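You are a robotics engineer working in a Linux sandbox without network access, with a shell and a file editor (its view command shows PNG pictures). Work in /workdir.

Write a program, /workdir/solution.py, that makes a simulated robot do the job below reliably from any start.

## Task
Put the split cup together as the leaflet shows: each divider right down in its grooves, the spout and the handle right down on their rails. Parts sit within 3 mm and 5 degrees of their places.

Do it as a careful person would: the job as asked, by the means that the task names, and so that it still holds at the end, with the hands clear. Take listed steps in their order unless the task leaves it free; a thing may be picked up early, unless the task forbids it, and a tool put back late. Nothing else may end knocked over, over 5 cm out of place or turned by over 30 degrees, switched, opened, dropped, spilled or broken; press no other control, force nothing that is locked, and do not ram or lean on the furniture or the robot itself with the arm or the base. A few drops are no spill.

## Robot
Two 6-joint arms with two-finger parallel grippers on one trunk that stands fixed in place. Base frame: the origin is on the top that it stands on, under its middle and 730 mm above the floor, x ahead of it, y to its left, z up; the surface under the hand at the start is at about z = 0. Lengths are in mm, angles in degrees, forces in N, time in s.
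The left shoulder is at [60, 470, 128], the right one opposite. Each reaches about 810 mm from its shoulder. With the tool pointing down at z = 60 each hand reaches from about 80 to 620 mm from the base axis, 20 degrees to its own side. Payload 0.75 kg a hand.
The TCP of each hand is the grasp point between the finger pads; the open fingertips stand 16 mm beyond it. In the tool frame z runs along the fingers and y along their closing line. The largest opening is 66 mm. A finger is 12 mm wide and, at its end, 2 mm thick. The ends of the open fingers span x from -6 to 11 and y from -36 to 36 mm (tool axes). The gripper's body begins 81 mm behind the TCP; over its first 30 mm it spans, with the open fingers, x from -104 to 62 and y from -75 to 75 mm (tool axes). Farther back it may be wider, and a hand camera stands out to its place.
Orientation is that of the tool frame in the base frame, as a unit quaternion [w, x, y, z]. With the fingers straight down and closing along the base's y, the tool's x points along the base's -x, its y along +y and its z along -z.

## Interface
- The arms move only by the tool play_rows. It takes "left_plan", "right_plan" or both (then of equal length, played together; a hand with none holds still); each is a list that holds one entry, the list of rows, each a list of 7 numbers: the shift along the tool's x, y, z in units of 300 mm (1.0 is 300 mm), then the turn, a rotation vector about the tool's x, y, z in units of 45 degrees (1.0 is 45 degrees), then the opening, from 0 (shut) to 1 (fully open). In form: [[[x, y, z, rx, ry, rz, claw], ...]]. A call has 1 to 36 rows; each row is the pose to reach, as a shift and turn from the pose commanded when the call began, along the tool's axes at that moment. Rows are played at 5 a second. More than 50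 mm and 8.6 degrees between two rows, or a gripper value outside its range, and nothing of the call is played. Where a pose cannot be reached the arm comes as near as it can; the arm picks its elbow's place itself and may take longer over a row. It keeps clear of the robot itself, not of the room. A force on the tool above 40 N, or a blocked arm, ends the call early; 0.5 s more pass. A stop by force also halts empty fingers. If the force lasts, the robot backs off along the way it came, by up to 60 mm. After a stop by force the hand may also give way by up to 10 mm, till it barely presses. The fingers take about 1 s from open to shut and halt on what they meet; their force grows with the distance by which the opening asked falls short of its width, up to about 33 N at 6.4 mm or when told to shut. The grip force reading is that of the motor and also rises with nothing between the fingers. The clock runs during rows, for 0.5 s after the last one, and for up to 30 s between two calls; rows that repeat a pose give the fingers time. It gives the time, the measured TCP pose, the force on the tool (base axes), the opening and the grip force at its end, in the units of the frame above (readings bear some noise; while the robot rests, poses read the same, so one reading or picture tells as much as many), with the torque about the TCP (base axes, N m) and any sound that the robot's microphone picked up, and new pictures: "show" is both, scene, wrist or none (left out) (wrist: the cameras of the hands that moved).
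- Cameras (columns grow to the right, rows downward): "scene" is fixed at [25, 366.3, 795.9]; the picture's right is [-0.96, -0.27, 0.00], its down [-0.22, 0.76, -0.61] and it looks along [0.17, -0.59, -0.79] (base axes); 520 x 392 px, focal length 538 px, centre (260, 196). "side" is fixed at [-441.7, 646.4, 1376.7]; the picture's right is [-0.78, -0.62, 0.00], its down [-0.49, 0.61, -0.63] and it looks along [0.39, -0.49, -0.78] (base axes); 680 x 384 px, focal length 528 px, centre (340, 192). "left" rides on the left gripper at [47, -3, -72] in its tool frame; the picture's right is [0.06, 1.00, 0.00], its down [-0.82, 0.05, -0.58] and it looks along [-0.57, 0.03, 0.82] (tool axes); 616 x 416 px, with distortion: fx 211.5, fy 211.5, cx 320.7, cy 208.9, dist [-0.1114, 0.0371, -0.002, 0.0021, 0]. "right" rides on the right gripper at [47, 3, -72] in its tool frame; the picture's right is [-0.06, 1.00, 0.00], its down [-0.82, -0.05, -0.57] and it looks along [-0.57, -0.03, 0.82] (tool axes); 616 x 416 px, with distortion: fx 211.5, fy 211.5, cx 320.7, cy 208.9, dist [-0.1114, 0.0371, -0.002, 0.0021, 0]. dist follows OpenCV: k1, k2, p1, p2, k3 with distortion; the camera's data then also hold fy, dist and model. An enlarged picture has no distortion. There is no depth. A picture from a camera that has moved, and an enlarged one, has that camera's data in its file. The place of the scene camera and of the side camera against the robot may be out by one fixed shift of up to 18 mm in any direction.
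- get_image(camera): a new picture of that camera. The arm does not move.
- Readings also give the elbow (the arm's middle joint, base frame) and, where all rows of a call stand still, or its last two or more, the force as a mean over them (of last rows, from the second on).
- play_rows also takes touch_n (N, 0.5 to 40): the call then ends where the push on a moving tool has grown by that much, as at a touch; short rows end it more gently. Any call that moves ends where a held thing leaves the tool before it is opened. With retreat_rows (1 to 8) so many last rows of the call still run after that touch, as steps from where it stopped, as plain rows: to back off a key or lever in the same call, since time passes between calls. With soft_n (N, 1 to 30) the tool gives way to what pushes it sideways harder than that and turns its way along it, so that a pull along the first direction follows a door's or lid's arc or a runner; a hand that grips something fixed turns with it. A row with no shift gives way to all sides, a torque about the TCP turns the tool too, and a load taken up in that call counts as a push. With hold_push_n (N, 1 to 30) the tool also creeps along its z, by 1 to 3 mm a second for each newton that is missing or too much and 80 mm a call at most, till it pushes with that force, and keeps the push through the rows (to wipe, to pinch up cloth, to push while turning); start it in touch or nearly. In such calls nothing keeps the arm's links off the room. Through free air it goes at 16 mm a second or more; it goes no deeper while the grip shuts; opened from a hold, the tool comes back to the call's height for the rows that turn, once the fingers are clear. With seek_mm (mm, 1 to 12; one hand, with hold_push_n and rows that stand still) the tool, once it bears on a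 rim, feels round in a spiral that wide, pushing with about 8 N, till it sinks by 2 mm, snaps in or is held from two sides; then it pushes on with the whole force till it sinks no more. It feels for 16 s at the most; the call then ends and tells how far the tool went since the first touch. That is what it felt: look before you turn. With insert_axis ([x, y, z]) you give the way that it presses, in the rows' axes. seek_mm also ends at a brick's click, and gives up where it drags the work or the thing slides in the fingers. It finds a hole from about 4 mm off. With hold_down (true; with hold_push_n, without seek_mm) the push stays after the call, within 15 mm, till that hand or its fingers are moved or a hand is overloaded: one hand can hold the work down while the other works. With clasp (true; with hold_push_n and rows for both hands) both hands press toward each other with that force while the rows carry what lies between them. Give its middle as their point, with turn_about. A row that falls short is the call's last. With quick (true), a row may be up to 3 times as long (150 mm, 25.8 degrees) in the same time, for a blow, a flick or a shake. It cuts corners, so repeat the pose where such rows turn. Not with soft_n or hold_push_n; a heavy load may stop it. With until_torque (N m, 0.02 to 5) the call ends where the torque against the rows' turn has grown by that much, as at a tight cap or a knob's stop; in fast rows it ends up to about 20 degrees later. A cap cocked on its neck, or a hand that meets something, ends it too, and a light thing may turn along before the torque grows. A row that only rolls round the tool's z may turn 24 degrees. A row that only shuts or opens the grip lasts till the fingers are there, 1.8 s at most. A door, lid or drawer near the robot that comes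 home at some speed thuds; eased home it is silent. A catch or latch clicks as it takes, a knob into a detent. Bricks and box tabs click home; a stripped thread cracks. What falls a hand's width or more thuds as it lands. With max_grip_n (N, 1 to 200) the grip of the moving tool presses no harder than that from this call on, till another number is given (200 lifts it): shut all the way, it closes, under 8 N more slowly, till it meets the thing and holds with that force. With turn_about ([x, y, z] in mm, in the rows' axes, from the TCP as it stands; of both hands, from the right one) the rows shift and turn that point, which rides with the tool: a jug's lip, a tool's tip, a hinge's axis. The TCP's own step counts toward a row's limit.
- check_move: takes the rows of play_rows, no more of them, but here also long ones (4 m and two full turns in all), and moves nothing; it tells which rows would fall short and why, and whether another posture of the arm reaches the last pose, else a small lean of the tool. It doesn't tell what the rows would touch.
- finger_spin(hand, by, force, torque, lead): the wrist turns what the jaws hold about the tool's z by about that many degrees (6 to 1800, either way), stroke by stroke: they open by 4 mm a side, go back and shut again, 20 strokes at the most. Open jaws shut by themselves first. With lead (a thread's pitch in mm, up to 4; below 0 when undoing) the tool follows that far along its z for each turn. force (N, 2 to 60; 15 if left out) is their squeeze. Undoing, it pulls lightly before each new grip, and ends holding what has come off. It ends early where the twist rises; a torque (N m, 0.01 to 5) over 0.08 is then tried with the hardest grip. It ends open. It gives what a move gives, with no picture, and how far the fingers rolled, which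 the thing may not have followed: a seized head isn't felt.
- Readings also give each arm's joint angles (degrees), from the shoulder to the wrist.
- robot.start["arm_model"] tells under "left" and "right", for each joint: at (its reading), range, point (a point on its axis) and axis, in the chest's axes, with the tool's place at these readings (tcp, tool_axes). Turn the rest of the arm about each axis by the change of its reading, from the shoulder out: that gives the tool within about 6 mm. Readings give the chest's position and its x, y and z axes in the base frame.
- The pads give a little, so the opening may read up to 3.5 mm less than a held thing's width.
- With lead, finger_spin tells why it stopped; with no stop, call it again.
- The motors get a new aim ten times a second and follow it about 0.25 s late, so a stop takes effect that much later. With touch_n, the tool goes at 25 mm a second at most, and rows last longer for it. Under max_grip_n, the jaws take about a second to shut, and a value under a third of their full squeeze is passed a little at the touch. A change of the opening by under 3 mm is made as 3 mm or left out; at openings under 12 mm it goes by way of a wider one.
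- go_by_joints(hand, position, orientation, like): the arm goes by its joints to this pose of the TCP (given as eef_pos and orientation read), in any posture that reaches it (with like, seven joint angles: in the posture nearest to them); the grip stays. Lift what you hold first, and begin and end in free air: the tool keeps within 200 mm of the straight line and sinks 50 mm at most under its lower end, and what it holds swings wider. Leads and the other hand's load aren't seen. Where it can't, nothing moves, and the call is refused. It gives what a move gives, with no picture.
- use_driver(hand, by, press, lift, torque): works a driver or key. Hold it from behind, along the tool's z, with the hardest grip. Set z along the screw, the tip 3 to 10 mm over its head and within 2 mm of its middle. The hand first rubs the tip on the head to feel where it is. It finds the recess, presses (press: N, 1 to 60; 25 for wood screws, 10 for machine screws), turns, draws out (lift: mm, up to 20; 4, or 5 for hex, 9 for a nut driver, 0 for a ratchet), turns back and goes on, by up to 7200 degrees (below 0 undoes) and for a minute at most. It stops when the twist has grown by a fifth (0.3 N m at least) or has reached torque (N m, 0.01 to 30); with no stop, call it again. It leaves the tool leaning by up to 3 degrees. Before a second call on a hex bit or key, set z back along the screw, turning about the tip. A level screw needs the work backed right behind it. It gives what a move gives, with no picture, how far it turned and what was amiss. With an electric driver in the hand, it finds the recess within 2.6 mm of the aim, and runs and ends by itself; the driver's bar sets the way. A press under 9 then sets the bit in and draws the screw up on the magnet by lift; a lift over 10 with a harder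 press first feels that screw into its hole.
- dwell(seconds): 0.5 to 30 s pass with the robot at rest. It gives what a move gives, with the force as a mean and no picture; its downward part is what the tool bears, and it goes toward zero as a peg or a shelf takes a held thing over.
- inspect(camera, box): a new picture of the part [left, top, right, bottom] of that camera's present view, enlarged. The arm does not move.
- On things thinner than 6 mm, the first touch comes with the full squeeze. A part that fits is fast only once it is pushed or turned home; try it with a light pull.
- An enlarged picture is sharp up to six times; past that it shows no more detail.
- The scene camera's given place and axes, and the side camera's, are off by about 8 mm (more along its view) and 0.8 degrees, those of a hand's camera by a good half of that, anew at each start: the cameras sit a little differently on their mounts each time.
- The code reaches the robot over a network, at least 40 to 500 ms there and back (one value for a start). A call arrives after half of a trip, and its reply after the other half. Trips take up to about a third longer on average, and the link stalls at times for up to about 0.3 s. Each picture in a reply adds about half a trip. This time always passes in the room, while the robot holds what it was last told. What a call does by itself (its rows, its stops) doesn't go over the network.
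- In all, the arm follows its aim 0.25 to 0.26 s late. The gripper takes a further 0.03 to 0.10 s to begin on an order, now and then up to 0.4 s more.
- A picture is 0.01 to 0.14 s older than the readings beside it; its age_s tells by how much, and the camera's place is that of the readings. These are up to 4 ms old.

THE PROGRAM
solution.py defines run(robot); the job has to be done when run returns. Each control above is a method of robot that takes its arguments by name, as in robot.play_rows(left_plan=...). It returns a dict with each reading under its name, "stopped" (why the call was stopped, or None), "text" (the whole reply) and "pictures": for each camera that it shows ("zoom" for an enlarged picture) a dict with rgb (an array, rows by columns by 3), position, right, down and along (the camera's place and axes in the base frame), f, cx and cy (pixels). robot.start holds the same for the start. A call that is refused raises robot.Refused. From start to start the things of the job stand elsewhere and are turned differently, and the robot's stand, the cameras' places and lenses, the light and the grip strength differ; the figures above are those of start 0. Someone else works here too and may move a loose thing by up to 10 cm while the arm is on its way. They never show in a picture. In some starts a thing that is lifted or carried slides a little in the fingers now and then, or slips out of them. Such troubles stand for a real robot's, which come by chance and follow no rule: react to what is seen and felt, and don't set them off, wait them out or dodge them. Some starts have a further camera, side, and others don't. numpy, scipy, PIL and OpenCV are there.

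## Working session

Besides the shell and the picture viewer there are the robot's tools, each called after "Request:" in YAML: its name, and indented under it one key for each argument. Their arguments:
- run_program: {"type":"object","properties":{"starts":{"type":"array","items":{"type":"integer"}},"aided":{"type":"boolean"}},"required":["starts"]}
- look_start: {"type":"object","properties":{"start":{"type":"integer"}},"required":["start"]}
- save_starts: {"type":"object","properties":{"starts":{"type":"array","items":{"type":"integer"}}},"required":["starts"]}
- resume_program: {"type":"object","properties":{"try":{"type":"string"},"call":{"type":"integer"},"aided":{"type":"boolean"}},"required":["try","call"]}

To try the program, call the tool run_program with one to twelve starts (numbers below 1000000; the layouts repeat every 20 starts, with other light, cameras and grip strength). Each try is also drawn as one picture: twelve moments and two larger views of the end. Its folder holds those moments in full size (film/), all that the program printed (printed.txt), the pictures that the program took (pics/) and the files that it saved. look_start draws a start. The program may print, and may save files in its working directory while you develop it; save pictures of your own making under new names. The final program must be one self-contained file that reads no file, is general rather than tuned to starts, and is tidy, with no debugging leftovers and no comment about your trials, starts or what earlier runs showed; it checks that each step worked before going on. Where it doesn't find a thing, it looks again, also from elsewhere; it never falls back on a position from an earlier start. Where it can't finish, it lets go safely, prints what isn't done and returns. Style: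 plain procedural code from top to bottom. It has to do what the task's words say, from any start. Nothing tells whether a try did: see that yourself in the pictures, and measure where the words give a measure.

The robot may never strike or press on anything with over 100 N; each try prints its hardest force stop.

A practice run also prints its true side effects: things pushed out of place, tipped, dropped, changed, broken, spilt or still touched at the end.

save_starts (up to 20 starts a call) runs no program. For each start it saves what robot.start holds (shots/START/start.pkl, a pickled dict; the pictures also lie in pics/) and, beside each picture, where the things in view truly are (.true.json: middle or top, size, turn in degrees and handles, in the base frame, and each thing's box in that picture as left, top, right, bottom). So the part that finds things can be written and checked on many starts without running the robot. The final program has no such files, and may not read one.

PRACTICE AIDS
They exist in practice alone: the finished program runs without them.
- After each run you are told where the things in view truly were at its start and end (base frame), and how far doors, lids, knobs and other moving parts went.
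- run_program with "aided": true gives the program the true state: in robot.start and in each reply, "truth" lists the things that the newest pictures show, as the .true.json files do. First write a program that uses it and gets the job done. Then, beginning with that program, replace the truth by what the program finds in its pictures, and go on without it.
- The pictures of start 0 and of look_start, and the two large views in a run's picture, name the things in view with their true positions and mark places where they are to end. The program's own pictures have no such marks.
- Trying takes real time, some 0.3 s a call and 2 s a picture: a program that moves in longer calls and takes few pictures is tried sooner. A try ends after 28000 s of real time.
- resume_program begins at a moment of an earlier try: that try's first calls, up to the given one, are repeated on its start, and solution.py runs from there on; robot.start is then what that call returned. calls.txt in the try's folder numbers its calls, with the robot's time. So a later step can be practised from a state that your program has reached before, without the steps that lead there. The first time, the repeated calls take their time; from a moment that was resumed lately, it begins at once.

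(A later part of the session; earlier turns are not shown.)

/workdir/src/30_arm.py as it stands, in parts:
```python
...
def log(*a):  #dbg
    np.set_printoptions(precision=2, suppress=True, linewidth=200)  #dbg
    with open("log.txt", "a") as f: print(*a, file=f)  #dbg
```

```bash
cd /workdir; cat > lg.sh <<'EOF'
#!/bin/bash
# usage: lg.sh run [from-regex]
sed -e 's/  */ /g' runs/$1/log.txt | grep -v "^sight\|blobs\|^spot\| settled\| cup \(left\|right\)\| fit \| down " | cut -c1-170 | awk -v p="${2:-.}" '$0~p{f=1} f'
EOF
chmod +x lg.sh; ./lg.sh 012_start10 "PLAN" | grep -v "before grasp\|in hand\|grasp miss" | cut -c1-200; echo; ./lg.sh 012_start8 "PLAN narrow"
```

```text
PLAN wide divider ('right', 60, 'w', np.float64(3.0), 'bite', 13, 'slant', 10, 'open', np.float64(21.0), 'arm') t 223.2 cpu 61
NEXT right {'cost': np.float64(28.656275309892578), 'short': 1, 'opening': np.float64(21.0)} t 254.0
 entered 66.1 [ 0.92 1.38 -66.09 1.17 -0.98 -0.04] [-2.8 -2.9 -0.2]
 sits wide divider 0.96 [ 0.24 0.26 -0.18 0.27 -0.23 0.04]
PLAN medium divider ('right', 92, 'w', np.float64(3.0), 'bite', 10, 'slant', 0, 'open', np.float64(21.0), 'arm') t 327.3 cpu 69
NEXT right {'cost': np.float64(55.6405970491989), 'short': 5, 'opening': np.float64(9.0)} t 362.3
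 entered 69.5 [ 1.43 0.23 -69.46 0.93 -0.75 -0.09] [0.3 0.5 2.9]
 sits medium divider 0.9 [ 0.47 0.25 -0.18 0.38 -0.51 0.15]
PLAN medium divider ('left', 137, 'w', np.float64(3.0), 'bite', 11, 'slant', 30, 'open', np.float64(21.0), 'arm') t 435.5 cpu 76
NEXT left {'cost': np.float64(88.95259934010389), 'short': 10, 'opening': np.float64(9.0)} t 470.1
 entered 66.7 [ 1.72 -1.66 -66.67 -1.33 -0.59 0.29] [-7.1 12.2 -2.6]
 sits medium divider 0.88 [ 0.23 -0.35 0.02 -0.05 0.09 0.01]
PLAN narrow divider ('right', 132, 'w', np.float64(3.0), 'bite', 11, 'slant', 30, 'open', np.float64(21.0), 'arm') t 531.6 cpu 82
NEXT right {'cost': np.float64(81.44960539901318), 'short': 10, 'opening': np.float64(9.0)} t 569.8
 entered 66.5 [ 0.38 0.79 -66.47 0.87 -0.97 -0.21] [-0.4 0.2 1.4]
 sits narrow divider 0.9 [ 0.05 0.03 -0.25 0.13 0.03 0.1 ]
PLAN narrow divider ('right', 92, 'w', np.float64(3.0), 'bite', 10, 'slant', 0, 'open', np.float64(21.0), 'arm') t 620.0 cpu 90
NEXT right {'cost': np.float64(55.24355328076244), 'short': 5, 'opening': np.float64(9.0)} t 656.2
 not measured, or can't seat {'cost': np.float64(51.70735745116512), 'arm': {'name': 'right', 'shoulder': array([ 59.9, -470. , 127.9]), 'links': array([ 0. , 305.87, 300
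 [ 1. , -0.05, -0.04, 2.38],
 [ 0. , -0.58, 0.82, -71.49],
 [ 0. , 0. , 0. , 1. ]]), 'sightings': [(array([28.41, 5.06, 96.4 , 36.7 , 67.22, 28.6 ]), array([[ 0.3 , 0.79, 0.53, 288.82],
 [ 0.78, -0.53, 0.34, -236.18],
 [ 0.55, 0.31, -0.78, 280.51],
 [ 0. , 0. , 0. , 1. ]])), (array([ 36. , 8.51, 94.51, 32.2 , 61.85, -67.8 ]), array([[ -1. , 0.06, 0.02, 328.89],
 [ 0.05, 0.37, 0.93, -247.46],
 [ 0.05, 0.93, -0.38, 231.41],
 [ 0. , 0. , 0. , 1. ]])), (array([ 35.6 , 11.37, 89.91, 31.6 , 68.42, -152.3 ]), array([[ -0.14, -0.75, -0.65, 385.03],
 [ -0.86, -0.22, 0.45, -204.25],
 [ -0.48, 0.62, -0.62, 255.62],
 [ 0. , 0. , 0. , 1. ]])), (array([ 56.15, 12.54, 82.34, -0.68, 71.35, -154.8 ]), array([[ 0.44, -0.82, -0.37, 326.47],
 [ -0.89, -0.44, -0.09, -121.69],
 [ -0.09, 0.37, -0.92, 291.3 ],
 [ 0. , 0. , 0. , 1. ]])), (array([ 44.24, -3.97, 111.02, 22.11, 40.64, 71.1 ]), array([[ 0.62, 0.45, 0.63, 241.73],
 [ 0.54, -0.84, 0.07, -186.26],
 [ 0.57, 0.3 , -0.77, 254.57],
 [ 0. , 0. , 0. , 1. ]])), (array([48.27, 29.08, 57.62, 9.09, 92.73, 0.6 ]), array([[ -0.67, 0.65, 0.37, 311.48],
 [ 0.73, 0.49, 0.48, -157.35],
 [ 0.13, 0.59, -0.8 , 287.5 ],
 [ 0. , 0. , 0. , 1. ]])), (array([ 28.08, 30.66, 40.4 , 21.7 , 112.52, 31.3 ]), array([[ 0.06, 0.91, 0.4 , 372.3 ],
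 [ 0.97, -0.15, 0.2 , -233.45],
 [ 0.25, 0.38, -0.89, 381.15],
 [ 0. , 0. , 0. , 1. ]])), (array([21.74, 0.02, 86.51, 28.12, 79.05, 14.4 ]), array([[ -0.01, 0.76, 0.65, 296.93],
 [ 0.86, -0.32, 0.39, -297.24],
 [ 0.5 , 0.57, -0.65, 340.5 ],
 [ 0. , 0. , 0. , 1. ]]))], 'bias': array([-0.05, -0.17, 0.06, 0.02, -0.03, -0.05]), 'stick': array([0.27, 0.5 , 0.52, 0.11, 0.12, 0.28]), 'opening': 0.0, 'load': {'name'
 [-27.9, 1.5, 0. ],
 [ 27.9, -1.5, 0. ],
 [ 27.9, 1.5, 0. ],
 [-29.9, -1.5, 3. ],
 [-29.9, 1.5, 3. ],
 [ 29.9, -1.5, 3. ],
 [ 29.9, 1.5, 3. ],
 [-29.9, -1.5, 75. ],
 [-29.9, 1.5, 75. ],
 [ 29.9, -1.5, 75. ],
 [ 29.9, 1.5, 75. ]]), array([[-13. , -1.5, 70. ],
 [-13. , 1.5, 70. ],
 [ 13. , -1.5, 70. ],
 [ 13. , 1.5, 70. ],
 [-13. , -1.5, 89. ],
 [-13. , 1.5, 89. ],
 [ 13. , -1.5, 89. ],
 [ 13. , 1.5, 89. ],
 [ -9. , -1.5, 93. ],
 [ -9. , 1.5, 93. ],
 [ 9. , -1.5, 93. ],
 [ 9. , 1.5, 93. ]])], 'planes': array([[[ -1. , 0. , 0. , -29.9 ],
 [ -0.83, 0. , -0.55, -23.21],
 [ 0. , -1. , 0. , -1.5 ],
 [ -0. , -0. , -1. , 0. ],
 [ -0. , -0. , 1. , -75. ],
 [ -0. , 1. , -0. , -1.5 ],
 [ 0.83, 0. , -0.55, -23.21],
 [ 1. , -0. , 0. , -29.9 ]],

 [[ -1. , -0. , -0. , -13. ],
 [ -0.71, -0. , 0.71, -72.12],
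 [ 0. , -1. , -0. , -1.5 ],
 [ -0. , -0. , -1. , 70. ],
 [ -0. , -0. , 1. , -93. ],
 [ 0. , 1. , -0. , -1.5 ],
 [ 0.71, -0. , 0.71, -72.12],
 [ 1. , -0. , -0. , -13. ]]]), 'edges': array([[[-28.4 , -1.5 , 0.75],
 [ -0.55, 0. , 0.83],
 [ -0.83, 0. , -0.55],
 [ 0. , -1. , 0. ],
 [ 0. , 0. , 0. ]],

 [[-29.4 , -1.5 , 2.25],
 [ -0.55, 0. , 0.83],
 [ -0.83, 0. , -0.55],
 [ 0. , -1. , 0. ],
 [ 0. , 0. , 0. ]],

 [[-29.9 , 0.75, 3. ],
 [ 0. , -1. , 0. ],
 [ -0.83, 0. , -0.55],
 [ -1. , 0. , 0. ],
 [ 0. , 0. , 0. ]],

 ...,

 [[ -8. , 1.5 , 93. ],
 [ -1. , 0. , 0. ],
 [ 0. , 1. , -0. ],
 [ -0. , -0. , 1. ],
 [ 0. , 0. , 0. ]],

 [[ 9. , 0.75, 93. ],
 [ 0. , -1. , 0. ],
 [ 0.71, -0. , 0.71],
 [ -0. , -0. , 1. ],
 [ 0. , 0. , 0. ]],

 [[ 9. , -0.75, 93. ],
 [ 0. , -1. , 0. ],
 [ 0.71, -0. , 0.71],
 [ -0. , -0. , 1. ],
 [ 0. , 0. , 0. ]]], shape=(202, 5, 3)), 'cloud': array([[-27.9 , -1.5 , 0. ],
 [-27.9 , 1.5 , 0. ],
 [ 27.9 , -1.5 , 0. ],
 [ 27.9 , 1.5 , 0. ],
 [-29.9 , -1.5 , 3. ],
 [-29.9 , 1.5 , 3. ],
 [ 29.9 , -1.5 , 3. ],
 [ 29.9 , 1.5 , 3. ],
 [-29.9 , -1.5 , 75. ],
 [-29.9 , 1.5 , 75. ],
 [ 29.9 , -1.5 , 75. ],
 [ 29.9 , 1.5 , 75. ],
 [-28.4 , -1.5 , 0.75],
 [-29.4 , -1.5 , 2.25],
 [-29.9 , 0.75, 3. ],
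 [-29.9 , -0.75, 3. ],
 [-27.9 , -0.75, 0. ],
 [-27.9 , 0.75, 0. ],
 [-29.4 , 1.5 , 2.25],
 [-28.4 , 1.5 , 0.75],
 [ 27.91, -1.5 , 75. ],
 [ 23.92, -1.5 , 75. ],
 [ 19.93, -1.5 , 75. ],
 [ 15.95, -1.5 , 75. ],
 [ 11.96, -1.5 , 75. ],
 [ 7.97, -1.5 , 75. ],
 [ 3.99, -1.5 , 75. ],
 [ 0. , -1.5 , 75. ],
 [ -3.99, -1.5 , 75. ],
 [ -7.97, -1.5 , 75. ],
 [-11.96, -1.5 , 75. ],
 [-15.95, -1.5 , 75. ],
 [-19.93, -1.5 , 75. ],
 [-23.92, -1.5 , 75. ],
 [-27.91, -1.5 , 75. ],
 [-29.9 , 0.75, 75. ],
 [-29.9 , -0.75, 75. ],
 [ 29.9 , -0.75, 75. ],
 [ 29.9 , 0.75, 75. ],
 [-27.91, 1.5 , 75. ],
 [-23.92, 1.5 , 75. ],
 [-19.93, 1.5 , 75. ],
 [-15.95, 1.5 , 75. ],
 [-11.96, 1.5 , 75. ],
 [ -7.97, 1.5 , 75. ],
 [ -3.99, 1.5 , 75. ],
 [ 0. , 1.5 , 75. ],
 [ 3.99, 1.5 , 75. ],
 [ 7.97, 1.5 , 75. ],
 [ 11.96, 1.5 , 75. ],
 [ 15.95, 1.5 , 75. ],
 [ 19.93, 1.5 , 75. ],
 [ 23.92, 1.5 , 75. ],
 [ 27.91, 1.5 , 75. ],
 [-29.9 , -1.5 , 73. ],
 [-29.9 , -1.5 , 69. ],
 [-29.9 , -1.5 , 65. ],
 [-29.9 , -1.5 , 61. ],
 [-29.9 , -1.5 , 57. ],
 [-29.9 , -1.5 , 53. ],
 [-29.9 , -1.5 , 49. ],
 [-29.9 , -1.5 , 45. ],
 [-29.9 , -1.5 , 41. ],
 [-29.9 , -1.5 , 37. ],
 [-29.9 , -1.5 , 33. ],
 [-29.9 , -1.5 , 29. ],
 [-29.9 , -1.5 , 25. ],
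 [-29.9 , -1.5 , 21. ],
 [-29.9 , -1.5 , 17. ],
 [-29.9 , -1.5 , 13. ],
 [-29.9 , -1.5 , 9. ],
 [-29.9 , -1.5 , 5. ],
 [-29.9 , 1.5 , 73. ],
 [-29.9 , 1.5 , 69. ],
 [-29.9 , 1.5 , 65. ],
 [-29.9 , 1.5 , 61. ],
 [-29.9 , 1.5 , 57. ],
 [-29.9 , 1.5 , 53. ],
 [-29.9 , 1.5 , 49. ],
 [-29.9 , 1.5 , 45. ],
 [-29.9 , 1.5 , 41. ],
 [-29.9 , 1.5 , 37. ],
 [-29.9 , 1.5 , 33. ],
 [-29.9 , 1.5 , 29. ],
 [-29.9 , 1.5 , 25. ],
 [-29.9 , 1.5 , 21. ],
 [-29.9 , 1.5 , 17. ],
 [-29.9 , 1.5 , 13. ],
 [-29.9 , 1.5 , 9. ],
 [-29.9 , 1.5 , 5. ],
 [ 25.91, 1.5 , 0. ],
 [ 21.92, 1.5 , 0. ],
 [ 17.94, 1.5 , 0. ],
 [ 13.95, 1.5 , 0. ],
 [ 9.96, 1.5 , 0. ],
 [ 5.98, 1.5 , 0. ],
 [ 1.99, 1.5 , 0. ],
 [ -1.99, 1.5 , 0. ],
 [ -5.98, 1.5 , 0. ],
 [ -9.96, 1.5 , 0. ],
 [-13.95, 1.5 , 0. ],
 [-17.94, 1.5 , 0. ],
 [-21.92, 1.5 , 0. ],
 [-25.91, 1.5 , 0. ],
 [ 29.4 , 1.5 , 2.25],
 [ 28.4 , 1.5 , 0.75],
 [ 29.9 , 1.5 , 5. ],
 [ 29.9 , 1.5 , 9. ],
 [ 29.9 , 1.5 , 13. ],
 [ 29.9 , 1.5 , 17. ],
 [ 29.9 , 1.5 , 21. ],
 [ 29.9 , 1.5 , 25. ],
 [ 29.9 , 1.5 , 29. ],
 [ 29.9 , 1.5 , 33. ],
 [ 29.9 , 1.5 , 37. ],
 [ 29.9 , 1.5 , 41. ],
 [ 29.9 , 1.5 , 45. ],
 [ 29.9 , 1.5 , 49. ],
 [ 29.9 , 1.5 , 53. ],
 [ 29.9 , 1.5 , 57. ],
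 [ 29.9 , 1.5 , 61. ],
 [ 29.9 , 1.5 , 65. ],
 [ 29.9 , 1.5 , 69. ],
 [ 29.9 , 1.5 , 73. ],
 [ 29.9 , -1.5 , 73. ],
 [ 29.9 , -1.5 , 69. ],
 [ 29.9 , -1.5 , 65. ],
 [ 29.9 , -1.5 , 61. ],
 [ 29.9 , -1.5 , 57. ],
 [ 29.9 , -1.5 , 53. ],
 [ 29.9 , -1.5 , 49. ],
 [ 29.9 , -1.5 , 45. ],
 [ 29.9 , -1.5 , 41. ],
 [ 29.9 , -1.5 , 37. ],
 [ 29.9 , -1.5 , 33. ],
 [ 29.9 , -1.5 , 29. ],
 [ 29.9 , -1.5 , 25. ],
 [ 29.9 , -1.5 , 21. ],
 [ 29.9 , -1.5 , 17. ],
 [ 29.9 , -1.5 , 13. ],
 [ 29.9 , -1.5 , 9. ],
 [ 29.9 , -1.5 , 5. ],
 [ 29.9 , 0.75, 3. ],
 [ 29.9 , -0.75, 3. ],
 [ 25.91, -1.5 , 0. ],
 [ 21.92, -1.5 , 0. ],
 [ 17.94, -1.5 , 0. ],
 [ 13.95, -1.5 , 0. ],
 [ 9.96, -1.5 , 0. ],
 [ 5.98, -1.5 , 0. ],
 [ 1.99, -1.5 , 0. ],
 [ -1.99, -1.5 , 0. ],
 [ -5.98, -1.5 , 0. ],
 [ -9.96, -1.5 , 0. ],
 [-13.95, -1.5 , 0. ],
 [-17.94, -1.5 , 0. ],
 [-21.92, -1.5 , 0. ],
 [-25.91, -1.5 , 0. ],
 [ 28.4 , -1.5 , 0.75],
 [ 29.4 , -1.5 , 2.25],
 [ 27.9 , -0.75, 0. ],
 [ 27.9 , 0.75, 0. ],
 [-13. , -1.5 , 70. ],
 [-13. , 1.5 , 70. ],
 [ 13. , -1.5 , 70. ],
 [ 13. , 1.5 , 70. ],
 [-13. , -1.5 , 89. ],
 [-13. , 1.5 , 89. ],
 [ 13. , -1.5 , 89. ],
 [ 13. , 1.5 , 89. ],
 [ -9. , -1.5 , 93. ],
 [ -9. , 1.5 , 93. ],
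 [ 9. , -1.5 , 93. ],
 [ 9. , 1.5 , 93. ],
 [ 12. , -1.5 , 70. ],
 [ 10. , -1.5 , 70. ],
 [ 8. , -1.5 , 70. ],
 [ 6. , -1.5 , 70. ],
 [ 4. , -1.5 , 70. ],
 [ 2. , -1.5 , 70. ],
 [ 0. , -1.5 , 70. ],
 [ -2. , -1.5 , 70. ],
 [ -4. , -1.5 , 70. ],
 [ -6. , -1.5 , 70. ],
 [ -8. , -1.5 , 70. ],
 [-10. , -1.5 , 70. ],
 [-12. , -1.5 , 70. ],
 [ 13. , 0.75, 70. ],
 [ 13. , -0.75, 70. ],
 [-13. , 0.75, 70. ],
 [-13. , -0.75, 70. ],
 [ 12. , 1.5 , 70. ],
 [ 10. , 1.5 , 70. ],
 [ 8. , 1.5 , 70. ],
 [ 6. , 1.5 , 70. ],
 [ 4. , 1.5 , 70. ],
 [ 2. , 1.5 , 70. ],
 [ 0. , 1.5 , 70. ],
 [ -2. , 1.5 , 70. ],
 [ -4. , 1.5 , 70. ],
 [ -6. , 1.5 , 70. ],
 [ -8. , 1.5 , 70. ],
 [-10. , 1.5 , 70. ],
 [-12. , 1.5 , 70. ],
 [ 13. , -1.5 , 88.05],
 [ 13. , -1.5 , 86.15],
 [ 13. , -1.5 , 84.25],
 [ 13. , -1.5 , 82.35],
 [ 13. , -1.5 , 80.45],
 [ 13. , -1.5 , 78.55],
 [ 13. , -1.5 , 76.65],
 [ 13. , -1.5 , 74.75],
 [ 13. , -1.5 , 72.85],
 [ 13. , -1.5 , 70.95],
 [ 13. , 1.5 , 70.95],
 [ 13. , 1.5 , 72.85],
 [ 13. , 1.5 , 74.75],
 [ 13. , 1.5 , 76.65],
 [ 13. , 1.5 , 78.55],
 [ 13. , 1.5 , 80.45],
 [ 13. , 1.5 , 82.35],
 [ 13. , 1.5 , 84.25],
 [ 13. , 1.5 , 86.15],
 [ 13. , 1.5 , 88.05],
 [ 13. , -0.75, 89. ],
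 [ 13. , 0.75, 89. ],
 [-13. , -1.5 , 88.05],
 [-13. , -1.5 , 86.15],
 [-13. , -1.5 , 84.25],
 [-13. , -1.5 , 82.35],
 [-13. , -1.5 , 80.45],
 [-13. , -1.5 , 78.55],
 [-13. , -1.5 , 76.65],
 [-13. , -1.5 , 74.75],
 [-13. , -1.5 , 72.85],
 [-13. , -1.5 , 70.95],
 [-13. , 0.75, 89. ],
 [-13. , -0.75, 89. ],
 [-13. , 1.5 , 88.05],
 [-13. , 1.5 , 86.15],
 [-13. , 1.5 , 84.25],
 [-13. , 1.5 , 82.35],
 [-13. , 1.5 , 80.45],
 [-13. , 1.5 , 78.55],
 [-13. , 1.5 , 76.65],
 [-13. , 1.5 , 74.75],
 [-13. , 1.5 , 72.85],
 [-13. , 1.5 , 70.95],
 [-12.33, -1.5 , 89.67],
 [-11. , -1.5 , 91. ],
 [ -9.67, -1.5 , 92.33],
 [ -9. , 0.75, 93. ],
 [ -9. , -0.75, 93. ],
 [-12.33, 1.5 , 89.67],
 [-11. , 1.5 , 91. ],
 [ -9.67, 1.5 , 92.33],
 [ 8. , -1.5 , 93. ],
 [ 6. , -1.5 , 93. ],
 [ 4. , -1.5 , 93. ],
 [ 2. , -1.5 , 93. ],
 [ 0. , -1.5 , 93. ],
 [ -2. , -1.5 , 93. ],
 [ -4. , -1.5 , 93. ],
 [ -6. , -1.5 , 93. ],
 [ -8. , -1.5 , 93. ],
 [ 9.67, -1.5 , 92.33],
 [ 11. , -1.5 , 91. ],
 [ 12.33, -1.5 , 89.67],
 [ 9.67, 1.5 , 92.33],
 [ 11. , 1.5 , 91. ],
 [ 12.33, 1.5 , 89.67],
 [ 8. , 1.5 , 93. ],
 [ 6. , 1.5 , 93. ],
 [ 4. , 1.5 , 93. ],
 [ 2. , 1.5 , 93. ],
 [ 0. , 1.5 , 93. ],
 [ -2. , 1.5 , 93. ],
 [ -4. , 1.5 , 93. ],
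 [ -6. , 1.5 , 93. ],
 [ -8. , 1.5 , 93. ],
 [ 9. , 0.75, 93. ],
 [ 9. , -0.75, 93. ]]), 'low': array([-29.9, -1.5, 0. ]), 'high': array([29.9, 1.5, 93. ]), 'middle': array([ 0. , 0. , 46.5]), 'radius': np.float64(55.30379733797671)}, 
 [ 1., 0., 0., 0.],
 [ 0., 0., 1., 4.],
 [ 0., 0., 0., 1.]]), 'entry': 76, 'twins': [array([[1., 0., 0., 0.],
 [0., 1., 0., 0.],
 [0., 0., 1., 0.],
 [0., 0., 0., 1.]]), array([[-1., -0., 0., 0.],
 [ 0., -1., 0., 0.],
 [ 0., 0., 1., 0.],
 [ 0., 0., 0., 1.]])], 'grips': [{'frame': array([[ 1., 0., 0., 0.],
 [ 0., 1., 0., 0.],
 [ 0., 0., 1., 87.],
 [ 0., 0., 0., 1.]]), 'size': array([18., 3., 12.]), 'cost': 0}, {'frame': array([[ 0., 1., 0., 0.],
 [ 0., 0., 1., 0.],
 [ 1., 0., 0., 84.],
 [ 0., 0., 0., 1.]]), 'size': array([10., 26., 3.]), 'cost': 30}], 'pose': None, 'seated': False, 'grasps': [{'hand': array([[ 1. , 0. , 0. , -2.3],
 [ 0. , 1. , 0. , 0. ],
 [ 0. , 0. , 1. , 77. ],
 [ 0. , 0. , 0. , 1. ]]), 'width': np.float64(3.0), 'spares': [18, 11, 6], 'bite': np.float64(12.999994000006001), 'cost': np.float64(9.230773491121965)}, {'hand': array(
 [ 0. , -1. , 0. , -0. ],
 [ 0. , 0. , 1. , 77. ],
 [ 0. , 0. , 0. , 1. ]]), 'width': np.float64(3.0), 'spares': [18, 11, 6], 'bite': np.float64(12.999994000006001), 'cost': np.float64(9.230773491121965)}, {'hand': array(
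 [ 0. , 1. , 0. , 0. ],
 [ 0. , 0. , 1. , 74. ],
 [ 0. , 0. , 0. , 1. ]]), 'width': np.float64(3.0), 'spares': [18, 11, 6], 'bite': np.float64(9.999994000006001), 'cost': np.float64(18.000007199997118)}, {'hand': array(
 [ 0. , -1. , 0. , -0. ],
 [ 0. , 0. , 1. , 74. ],
 [ 0. , 0. , 0. , 1. ]]), 'width': np.float64(3.0), 'spares': [18, 11, 6], 'bite': np.float64(9.999994000006001), 'cost': np.float64(18.000007199997118)}, {'hand': array(
 [ 0. , 1. , 0. , 0. ],
 [ 0. , 0. , 1. , 71.4],
 [ 0. , 0. , 0. , 1. ]]), 'width': np.float64(3.0), 'spares': [18, 11, 6], 'bite': np.float64(7.399994000006), 'cost': np.float64(27.416229364497145)}, {'hand': array([[-
 [ 0. , -1. , 0. , -0. ],
 [ 0. , 0. , 1. , 71.4],
 [ 0. , 0. , 0. , 1. ]]), 'width': np.float64(3.0), 'spares': [18, 11, 6], 'bite': np.float64(7.399994000006), 'cost': np.float64(27.416229364497145)}, {'hand': array([[ 
 [ 0. , 1. , 0. , 0. ],
 [ 0. , 0. , 1. , 68. ],
 [ 0. , 0. , 0. , 1. ]]), 'width': np.float64(3.0), 'spares': [18, 11, 6], 'bite': np.float64(3.9999940000060006), 'cost': np.float64(48.000045000022496)}, {'hand': array
 [ 0. , -1. , 0. , -0. ],
 [ 0. , 0. , 1. , 68. ],
 [ 0. , 0. , 0. , 1. ]]), 'width': np.float64(3.0), 'spares': [18, 11, 6], 'bite': np.float64(3.9999940000060006), 'cost': np.float64(48.000045000022496)}, {'hand': array
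 [ 0. , 1. , 0. , 0. ],
 [-0.17, 0. , 0.98, 77.55],
 [ 0. , 0. , 0. , 1. ]]), 'width': np.float64(3.0), 'spares': [18, 11, 6], 'bite': np.float64(13.092553484773527), 'cost': np.float64(9.165515354935039)}, {'hand': array(
 [ 0. , -1. , 0. , -0. ],
 [ 0.17, 0. , 0.98, 76.75],
 [ 0. , 0. , 0. , 1. ]]), 'width': np.float64(3.0), 'spares': [18, 11, 6], 'bite': np.float64(13.092553484773527), 'cost': np.float64(9.165515354935039)}, {'hand': array(
 [ 0. , 1. , 0. , 0. ],
 [-0.17, 0. , 0.98, 74.6 ],
 [ 0. , 0. , 0. , 1. ]]), 'width': np.float64(3.0), 'spares': [18, 11, 6], 'bite': np.float64(10.092553484773527), 'cost': np.float64(17.889954329302498)}, {'hand': array
 [ 0. , -1. , 0. , -0. ],
 [ 0.17, 0. , 0.98, 73.8 ],
 [ 0. , 0. , 0. , 1. ]]), 'width': np.float64(3.0), 'spares': [18, 11, 6], 'bite': np.float64(10.092553484773527), 'cost': np.float64(17.889954329302498)}, {'hand': array
< truncated lines 454-11501 >
... , -0. , 0. , 86.3],
 [ 0. , 0. , 0. , 1. ]]), 'width': np.float64(26.0), 'spares': [18, 11, 6], 'bite': np.float64(2.8999985000015), 'cost': np.float64(82.57933174790882)}, {'hand': array([[
 [-0. , 0. , -1. , 15.6],
 [-1. , 0. , 0. , 86.3],
 [ 0. , 0. , 0. , 1. ]]), 'width': np.float64(26.0), 'spares': [18, 11, 6], 'bite': np.float64(2.8999985000015), 'cost': np.float64(82.57933174790882)}, {'hand': array([[
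 [ 0.17, 0. , -0.98, 14.96],
 [-0.98, 0. , -0.17, 88.97],
 [ 0. , 0. , 0. , 1. ]]), 'width': np.float64(26.0), 'spares': [18, 11, 6], 'bite': np.float64(2.9231383711933816), 'cost': np.float64(82.25176859999603)}, {'hand': array
 [-0.17, -0. , -0.98, 15.76],
 [ 0.98, 0. , -0.17, 84.44],
 [ 0. , 0. , 0. , 1. ]]), 'width': np.float64(26.0), 'spares': [18, 11, 6], 'bite': np.float64(2.9231383711933816), 'cost': np.float64(82.25176859999603)}, {'hand': array
 [ 0.34, 0. , -0.94, 11.43],
 [-0.94, 0. , -0.34, 90.61],
 [ 0. , 0. , 0. , 1. ]]), 'width': np.float64(26.0), 'spares': [18, 11, 6], 'bite': np.float64(5.596264960004179), 'cost': np.float64(57.44287321233453)}, {'hand': array(
 [ 0.34, 0. , -0.94, 13.87],
 [-0.94, 0. , -0.34, 91.5 ],
 [ 0. , 0. , 0. , 1. ]]), 'width': np.float64(26.0), 'spares': [18, 11, 6], 'bite': np.float64(2.9962649600041784), 'cost': np.float64(81.24986261289544)}, {'hand': array
 [-0.34, -0. , -0.94, 15.45],
 [ 0.94, 0. , -0.34, 87.17],
 [ 0. , 0. , 0. , 1. ]]), 'width': np.float64(26.0), 'spares': [18, 11, 6], 'bite': np.float64(2.9962649600041784), 'cost': np.float64(81.24986261289544)}, {'hand': array
 [ 0.5 , 0. , -0.87, 12.36],
 [-0.87, 0. , -0.5 , 93.79],
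 [ 0. , 0. , 0. , 1. ]]), 'width': np.float64(26.0), 'spares': [18, 11, 6], 'bite': np.float64(3.132048807571187), 'cost': np.float64(79.5135791849478)}, {'hand': array([
 [-0.5 , -0. , -0.87, 14.66],
 [ 0.87, 0. , -0.5 , 89.81],
 [ 0. , 0. , 0. , 1. ]]), 'width': np.float64(26.0), 'spares': [18, 11, 6], 'bite': np.float64(3.132048807571187), 'cost': np.float64(79.5135791849478)}, {'hand': array([
 [ 0.64, 0. , -0.77, 8.48],
 [-0.77, 0. , -0.64, 94.12],
 [ 0. , 0. , 0. , 1. ]]), 'width': np.float64(26.0), 'spares': [18, 11, 6], 'bite': np.float64(5.958108377869468), 'cost': np.float64(56.140620544218805)}, {'hand': array
 [ 0.64, 0. , -0.77, 10.47],
 [-0.77, 0. , -0.64, 95.79],
 [ 0. , 0. , 0. , 1. ]]), 'width': np.float64(26.0), 'spares': [18, 11, 6], 'bite': np.float64(3.358108377869468), 'cost': np.float64(76.93440356803889)}, {'hand': array(
 [-0.64, -0. , -0.77, 13.43],
 [ 0.77, 0. , -0.64, 92.27],
 [ 0. , 0. , 0. , 1. ]]), 'width': np.float64(26.0), 'spares': [18, 11, 6], 'bite': np.float64(3.358108377869468), 'cost': np.float64(76.93440356803889)}, {'hand': array(
 [ 0.77, 0. , -0.64, 8.27],
 [-0.64, 0. , -0.77, 97.43],
 [ 0. , 0. , 0. , 1. ]]), 'width': np.float64(26.0), 'spares': [18, 11, 6], 'bite': np.float64(3.7335821098813273), 'cost': np.float64(73.3407153956537)}, {'hand': array(
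 [-0.77, -0. , -0.64, 11.79],
 [ 0.64, 0. , -0.77, 94.47],
 [ 0. , 0. , 0. , 1. ]]), 'width': np.float64(26.0), 'spares': [18, 11, 6], 'bite': np.float64(3.7335821098813273), 'cost': np.float64(73.3407153956537)}, {'hand': array(
 [ 0.87, 0. , -0.5 , 4.51],
 [-0.5 , 0. , -0.87, 96.41],
 [ 0. , 0. , 0. , 1. ]]), 'width': np.float64(26.0), 'spares': [18, 11, 6], 'bite': np.float64(6.999994000011997), 'cost': np.float64(53.14287183671791)}, {'hand': array(
 [-0.87, -0. , -0.5 , 8.49],
 [ 0.5 , 0. , -0.87, 94.11],
 [ 0. , 0. , 0. , 1. ]]), 'width': np.float64(26.0), 'spares': [18, 11, 6], 'bite': np.float64(6.999994000011997), 'cost': np.float64(53.14287183671791)}, {'hand': array(
 [ 0.87, 0. , -0.5 , 5.81],
 [-0.5 , 0. , -0.87, 98.66],
 [ 0. , 0. , 0. , 1. ]]), 'width': np.float64(26.0), 'spares': [18, 11, 6], 'bite': np.float64(4.399994000011997), 'cost': np.float64(68.47276446278627)}, {'hand': array(
 [-0.87, -0. , -0.5 , 9.79],
 [ 0.5 , 0. , -0.87, 96.36],
 [ 0. , 0. , 0. , 1. ]]), 'width': np.float64(26.0), 'spares': [18, 11, 6], 'bite': np.float64(4.399994000011997), 'cost': np.float64(68.47276446278627)}, {'hand': array(
 [ 0.94, 0. , -0.34, 2.28],
 [-0.34, 0. , -0.94, 97. ],
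 [ 0. , 0. , 0. , 1. ]]), 'width': np.float64(26.0), 'spares': [18, 11, 6], 'bite': np.float64(8.38569377733387), 'cost': np.float64(50.31008610454561)}, {'hand': array([
 [-0.94, -0. , -0.34, 6.61],
 [ 0.34, 0. , -0.94, 95.43],
 [ 0. , 0. , 0. , 1. ]]), 'width': np.float64(26.0), 'spares': [18, 11, 6], 'bite': np.float64(8.38569377733387), 'cost': np.float64(50.31008610454561)}, {'hand': array([
 [ 0.94, 0. , -0.34, 3.17],
 [-0.34, 0. , -0.94, 99.45],
 [ 0. , 0. , 0. , 1. ]]), 'width': np.float64(26.0), 'spares': [18, 11, 6], 'bite': np.float64(5.78569377733387), 'cost': np.float64(61.94081425984106)}, {'hand': array([
 [-0.94, -0. , -0.34, 7.5 ],
 [ 0.34, 0. , -0.94, 97.87],
 [ 0. , 0. , 0. , 1. ]]), 'width': np.float64(26.0), 'spares': [18, 11, 6], 'bite': np.float64(5.78569377733387), 'cost': np.float64(61.94081425984106)}, {'hand': array([
 [ 0.98, 0. , -0.17, -0.01],
 [-0.17, 0. , -0.98, 97.2 ],
 [ 0. , 0. , 0. , 1. ]]), 'width': np.float64(26.0), 'spares': [18, 11, 6], 'bite': np.float64(9.077127903977939), 'cost': np.float64(49.220040663678596)}, {'hand': array
 [-0.98, -0. , -0.17, 4.52],
 [ 0.17, 0. , -0.98, 96.4 ],
 [ 0. , 0. , 0. , 1. ]]), 'width': np.float64(26.0), 'spares': [18, 11, 6], 'bite': np.float64(9.077127903977939), 'cost': np.float64(49.220040663678596)}, {'hand': array
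 [ 0.98, 0. , -0.17, 0.44],
 [-0.17, 0. , -0.98, 99.76],
 [ 0. , 0. , 0. , 1. ]]), 'width': np.float64(26.0), 'spares': [18, 11, 6], 'bite': np.float64(6.477127903977939), 'cost': np.float64(59.726730022777815)}, {'hand': array
 [-0.98, -0. , -0.17, 4.97],
 [ 0.17, 0. , -0.98, 98.96],
 [ 0. , 0. , 0. , 1. ]]), 'width': np.float64(26.0), 'spares': [18, 11, 6], 'bite': np.float64(6.477127903977939), 'cost': np.float64(59.726730022777815)}, {'hand': array
 [ 0.98, 0. , -0.17, 1.03],
 [ -0.17, 0. , -0.98, 103.11],
 [ 0. , 0. , 0. , 1. ]]), 'width': np.float64(26.0), 'spares': [18, 11, 6], 'bite': np.float64(3.0771279039779396), 'cost': np.float64(86.99740398989287)}, {'hand': array
 [ -0.98, -0. , -0.17, 5.56],
 [ 0.17, 0. , -0.98, 102.31],
 [ 0. , 0. , 0. , 1. ]]), 'width': np.float64(26.0), 'spares': [18, 11, 6], 'bite': np.float64(3.0771279039779396), 'cost': np.float64(86.99740398989287)}, {'hand': array
 [ 1. , 0. , -0. , -2.3],
 [-0. , 0. , -1. , 97. ],
 [ 0. , 0. , 0. , 1. ]]), 'width': np.float64(26.0), 'spares': [18, 11, 6], 'bite': np.float64(8.999995000005), 'cost': np.float64(49.33334074073745)}, {'hand': array([[ 
 [-1. , -0. , -0. , 2.3],
 [ 0. , 0. , -1. , 97. ],
 [ 0. , 0. , 0. , 1. ]]), 'width': np.float64(26.0), 'spares': [18, 11, 6], 'bite': np.float64(8.999995000005), 'cost': np.float64(49.33334074073745)}, {'hand': array([[ 
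 [ 1. , 0. , -0. , -2.3],
 [-0. , 0. , -1. , 99.6],
 [ 0. , 0. , 0. , 1. ]]), 'width': np.float64(26.0), 'spares': [18, 11, 6], 'bite': np.float64(6.399995000005001), 'cost': np.float64(59.95001464843429)}, {'hand': array(
 [-1. , -0. , -0. , 2.3],
 [ 0. , 0. , -1. , 99.6],
 [ 0. , 0. , 0. , 1. ]]), 'width': np.float64(26.0), 'spares': [18, 11, 6], 'bite': np.float64(6.399995000005001), 'cost': np.float64(59.95001464843429)}, {'hand': array(
 [ 1. , 0. , -0. , -2.3],
 [ -0. , 0. , -1. , 103. ],
 [ 0. , 0. , 0. , 1. ]]), 'width': np.float64(26.0), 'spares': [18, 11, 6], 'bite': np.float64(2.9999950000050006), 'cost': np.float64(88.00006666671109)}, {'hand': array
 [ -1. , -0. , -0. , 2.3],
 [ 0. , 0. , -1. , 103. ],
 [ 0. , 0. , 0. , 1. ]]), 'width': np.float64(26.0), 'spares': [18, 11, 6], 'bite': np.float64(2.9999950000050006), 'cost': np.float64(88.00006666671109)}, {'hand': array
 [ 0.98, 0. , 0.17, -4.52],
 [ 0.17, 0. , -0.98, 96.4 ],
 [ 0. , 0. , 0. , 1. ]]), 'width': np.float64(26.0), 'spares': [18, 11, 6], 'bite': np.float64(9.077127903977939), 'cost': np.float64(49.220040663678596)}, {'hand': array
 [-0.98, -0. , 0.17, 0.01],
 [-0.17, -0. , -0.98, 97.2 ],
 [ 0. , 0. , 0. , 1. ]]), 'width': np.float64(26.0), 'spares': [18, 11, 6], 'bite': np.float64(9.077127903977939), 'cost': np.float64(49.220040663678596)}, {'hand': array
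 [ 0.98, 0. , 0.17, -4.97],
 [ 0.17, 0. , -0.98, 98.96],
 [ 0. , 0. , 0. , 1. ]]), 'width': np.float64(26.0), 'spares': [18, 11, 6], 'bite': np.float64(6.477127903977939), 'cost': np.float64(59.726730022777815)}, {'hand': array
 [-0.98, -0. , 0.17, -0.44],
 [-0.17, -0. , -0.98, 99.76],
 [ 0. , 0. , 0. , 1. ]]), 'width': np.float64(26.0), 'spares': [18, 11, 6], 'bite': np.float64(6.477127903977939), 'cost': np.float64(59.726730022777815)}, {'hand': array
 [ 0.98, 0. , 0.17, -5.56],
 [ 0.17, 0. , -0.98, 102.31],
 [ 0. , 0. , 0. , 1. ]]), 'width': np.float64(26.0), 'spares': [18, 11, 6], 'bite': np.float64(3.0771279039779387), 'cost': np.float64(86.99740398989289)}, {'hand': array
 [ -0.98, -0. , 0.17, -1.03],
 [ -0.17, -0. , -0.98, 103.11],
 [ 0. , 0. , 0. , 1. ]]), 'width': np.float64(26.0), 'spares': [18, 11, 6], 'bite': np.float64(3.0771279039779387), 'cost': np.float64(86.99740398989289)}, {'hand': array
 [ 0.94, 0. , 0.34, -6.61],
 [ 0.34, 0. , -0.94, 95.43],
 [ 0. , 0. , 0. , 1. ]]), 'width': np.float64(26.0), 'spares': [18, 11, 6], 'bite': np.float64(8.385693777333863), 'cost': np.float64(50.31008610454562)}, {'hand': array(
 [-0.94, -0. , 0.34, -2.28],
 [-0.34, -0. , -0.94, 97. ],
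 [ 0. , 0. , 0. , 1. ]]), 'width': np.float64(26.0), 'spares': [18, 11, 6], 'bite': np.float64(8.385693777333863), 'cost': np.float64(50.31008610454562)}, {'hand': array(
 [ 0.94, 0. , 0.34, -7.5 ],
 [ 0.34, 0. , -0.94, 97.87],
 [ 0. , 0. , 0. , 1. ]]), 'width': np.float64(26.0), 'spares': [18, 11, 6], 'bite': np.float64(5.785693777333863), 'cost': np.float64(61.940814259841076)}, {'hand': array
 [-0.94, -0. , 0.34, -3.17],
 [-0.34, -0. , -0.94, 99.45],
 [ 0. , 0. , 0. , 1. ]]), 'width': np.float64(26.0), 'spares': [18, 11, 6], 'bite': np.float64(5.785693777333863), 'cost': np.float64(61.940814259841076)}, {'hand': array
 [ 0.87, 0. , 0.5 , -8.49],
 [ 0.5 , 0. , -0.87, 94.11],
 [ 0. , 0. , 0. , 1. ]]), 'width': np.float64(26.0), 'spares': [18, 11, 6], 'bite': np.float64(6.999994000011999), 'cost': np.float64(53.1428718367179)}, {'hand': array([
 [-0.87, -0. , 0.5 , -4.51],
 [-0.5 , -0. , -0.87, 96.41],
 [ 0. , 0. , 0. , 1. ]]), 'width': np.float64(26.0), 'spares': [18, 11, 6], 'bite': np.float64(6.999994000011999), 'cost': np.float64(53.1428718367179)}, {'hand': array([
 [ 0.87, 0. , 0.5 , -9.79],
 [ 0.5 , 0. , -0.87, 96.36],
 [ 0. , 0. , 0. , 1. ]]), 'width': np.float64(26.0), 'spares': [18, 11, 6], 'bite': np.float64(4.399994000011999), 'cost': np.float64(68.47276446278626)}, {'hand': array(
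 [-0.87, -0. , 0.5 , -5.81],
 [-0.5 , -0. , -0.87, 98.66],
 [ 0. , 0. , 0. , 1. ]]), 'width': np.float64(26.0), 'spares': [18, 11, 6], 'bite': np.float64(4.399994000011999), 'cost': np.float64(68.47276446278626)}, {'hand': array(
 [ 0.77, 0. , 0.64, -11.79],
 [ 0.64, 0. , -0.77, 94.47],
 [ 0. , 0. , 0. , 1. ]]), 'width': np.float64(26.0), 'spares': [18, 11, 6], 'bite': np.float64(3.733582109881328), 'cost': np.float64(73.34071539565369)}, {'hand': array(
 [-0.77, -0. , 0.64, -8.27],
 [-0.64, -0. , -0.77, 97.43],
 [ 0. , 0. , 0. , 1. ]]), 'width': np.float64(26.0), 'spares': [18, 11, 6], 'bite': np.float64(3.733582109881328), 'cost': np.float64(73.34071539565369)}, {'hand': array(
 [-0.64, -0. , 0.77, -8.48],
 [-0.77, -0. , -0.64, 94.12],
 [ 0. , 0. , 0. , 1. ]]), 'width': np.float64(26.0), 'spares': [18, 11, 6], 'bite': np.float64(5.958108377869468), 'cost': np.float64(56.140620544218805)}, {'hand': array
 [ 0.64, 0. , 0.77, -13.43],
 [ 0.77, 0. , -0.64, 92.27],
 [ 0. , 0. , 0. , 1. ]]), 'width': np.float64(26.0), 'spares': [18, 11, 6], 'bite': np.float64(3.3581083778694687), 'cost': np.float64(76.93440356803889)}, {'hand': array
 [ -0.64, -0. , 0.77, -10.47],
 [ -0.77, -0. , -0.64, 95.79],
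 [ 0. , 0. , 0. , 1. ]]), 'width': np.float64(26.0), 'spares': [18, 11, 6], 'bite': np.float64(3.3581083778694687), 'cost': np.float64(76.93440356803889)}, {'hand': array
 [ 0.5 , 0. , 0.87, -14.66],
 [ 0.87, 0. , -0.5 , 89.81],
 [ 0. , 0. , 0. , 1. ]]), 'width': np.float64(26.0), 'spares': [18, 11, 6], 'bite': np.float64(3.132048807571187), 'cost': np.float64(79.5135791849478)}, {'hand': array([
 [ -0.5 , -0. , 0.87, -12.36],
 [ -0.87, -0. , -0.5 , 93.79],
 [ 0. , 0. , 0. , 1. ]]), 'width': np.float64(26.0), 'spares': [18, 11, 6], 'bite': np.float64(3.132048807571187), 'cost': np.float64(79.5135791849478)}, {'hand': array([
 [ -0.34, -0. , 0.94, -11.43],
 [ -0.94, -0. , -0.34, 90.61],
 [ 0. , 0. , 0. , 1. ]]), 'width': np.float64(26.0), 'spares': [18, 11, 6], 'bite': np.float64(5.596264960004179), 'cost': np.float64(57.44287321233453)}, {'hand': array(
 [ 0.34, 0. , 0.94, -15.45],
 [ 0.94, 0. , -0.34, 87.17],
 [ 0. , 0. , 0. , 1. ]]), 'width': np.float64(26.0), 'spares': [18, 11, 6], 'bite': np.float64(2.9962649600041784), 'cost': np.float64(81.24986261289544)}, {'hand': array
 [ -0.34, -0. , 0.94, -13.87],
 [ -0.94, -0. , -0.34, 91.5 ],
 [ 0. , 0. , 0. , 1. ]]), 'width': np.float64(26.0), 'spares': [18, 11, 6], 'bite': np.float64(2.9962649600041784), 'cost': np.float64(81.24986261289544)}, {'hand': array
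 [ 0.17, 0. , 0.98, -15.76],
 [ 0.98, 0. , -0.17, 84.44],
 [ 0. , 0. , 0. , 1. ]]), 'width': np.float64(26.0), 'spares': [18, 11, 6], 'bite': np.float64(2.9231383711933816), 'cost': np.float64(82.25176859999603)}, {'hand': array
 [ -0.17, -0. , 0.98, -14.96],
 [ -0.98, -0. , -0.17, 88.97],
 [ 0. , 0. , 0. , 1. ]]), 'width': np.float64(26.0), 'spares': [18, 11, 6], 'bite': np.float64(2.9231383711933816), 'cost': np.float64(82.25176859999603)}], 'taken as': a
 [ -1. , -0. , -0. , -233.21],
 [ -0. , -0. , 1. , 11. ],
 [ 0. , 0. , 0. , 1. ]])}, 'stopped': None, 'read': array([ 58.81, 26. , 60.16, -2.6 , 91.3 , 142.8 ]), 'width': 1.7, 'force': array([3.4, 5.7, 1.3]), 'order': array([ 58
 [-0. , -1. , -0. , 1.51],
 [ 0. , 0. , -1. , 98.73],
 [ 0. , 0. , 0. , 1. ]]), 'hold': {'hand': array([[ 1. , -0. , 0. , -1.71],
 [-0. , -1. , 0. , 1.12],
 [ 0. , -0. , -1. , 98.73],
 [ 0. , 0. , 0. , 1. ]]), 'width': np.float64(3.0), 'spares': [18, 11, 6], 'bite': np.float64(9.999994000006001), 'cost': np.float64(18.000007199997118)}}, 'grasp': {'han
 [-0. , -1. , 0. , 1.12],
 [ 0. , -0. , -1. , 98.73],
 [ 0. , 0. , 0. , 1. ]]), 'width': np.float64(3.0), 'spares': [18, 11, 6], 'bite': np.float64(9.999994000006001), 'cost': np.float64(18.000007199997118)}, 'seat': array([
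 [ -1. , 0.01, 0. , -96.14],
 [ 0. , 0. , 1. , 15. ],
 [ 0. , 0. , 0. , 1. ]]), 'short': 5, 'opening': np.float64(9.0)}
NEXT right None t 747.8
found narrow divider [83, 84] 0.73 [ 417.19 -262.19 7.94] -123.5 [ 0.14 -0.98 -0.16] -2.2
PLAN narrow divider None t 785.4 cpu 111
END the narrow divider couldn't be fitted ['narrow divider', 'narrow divider', 'spout', 'handle']
```

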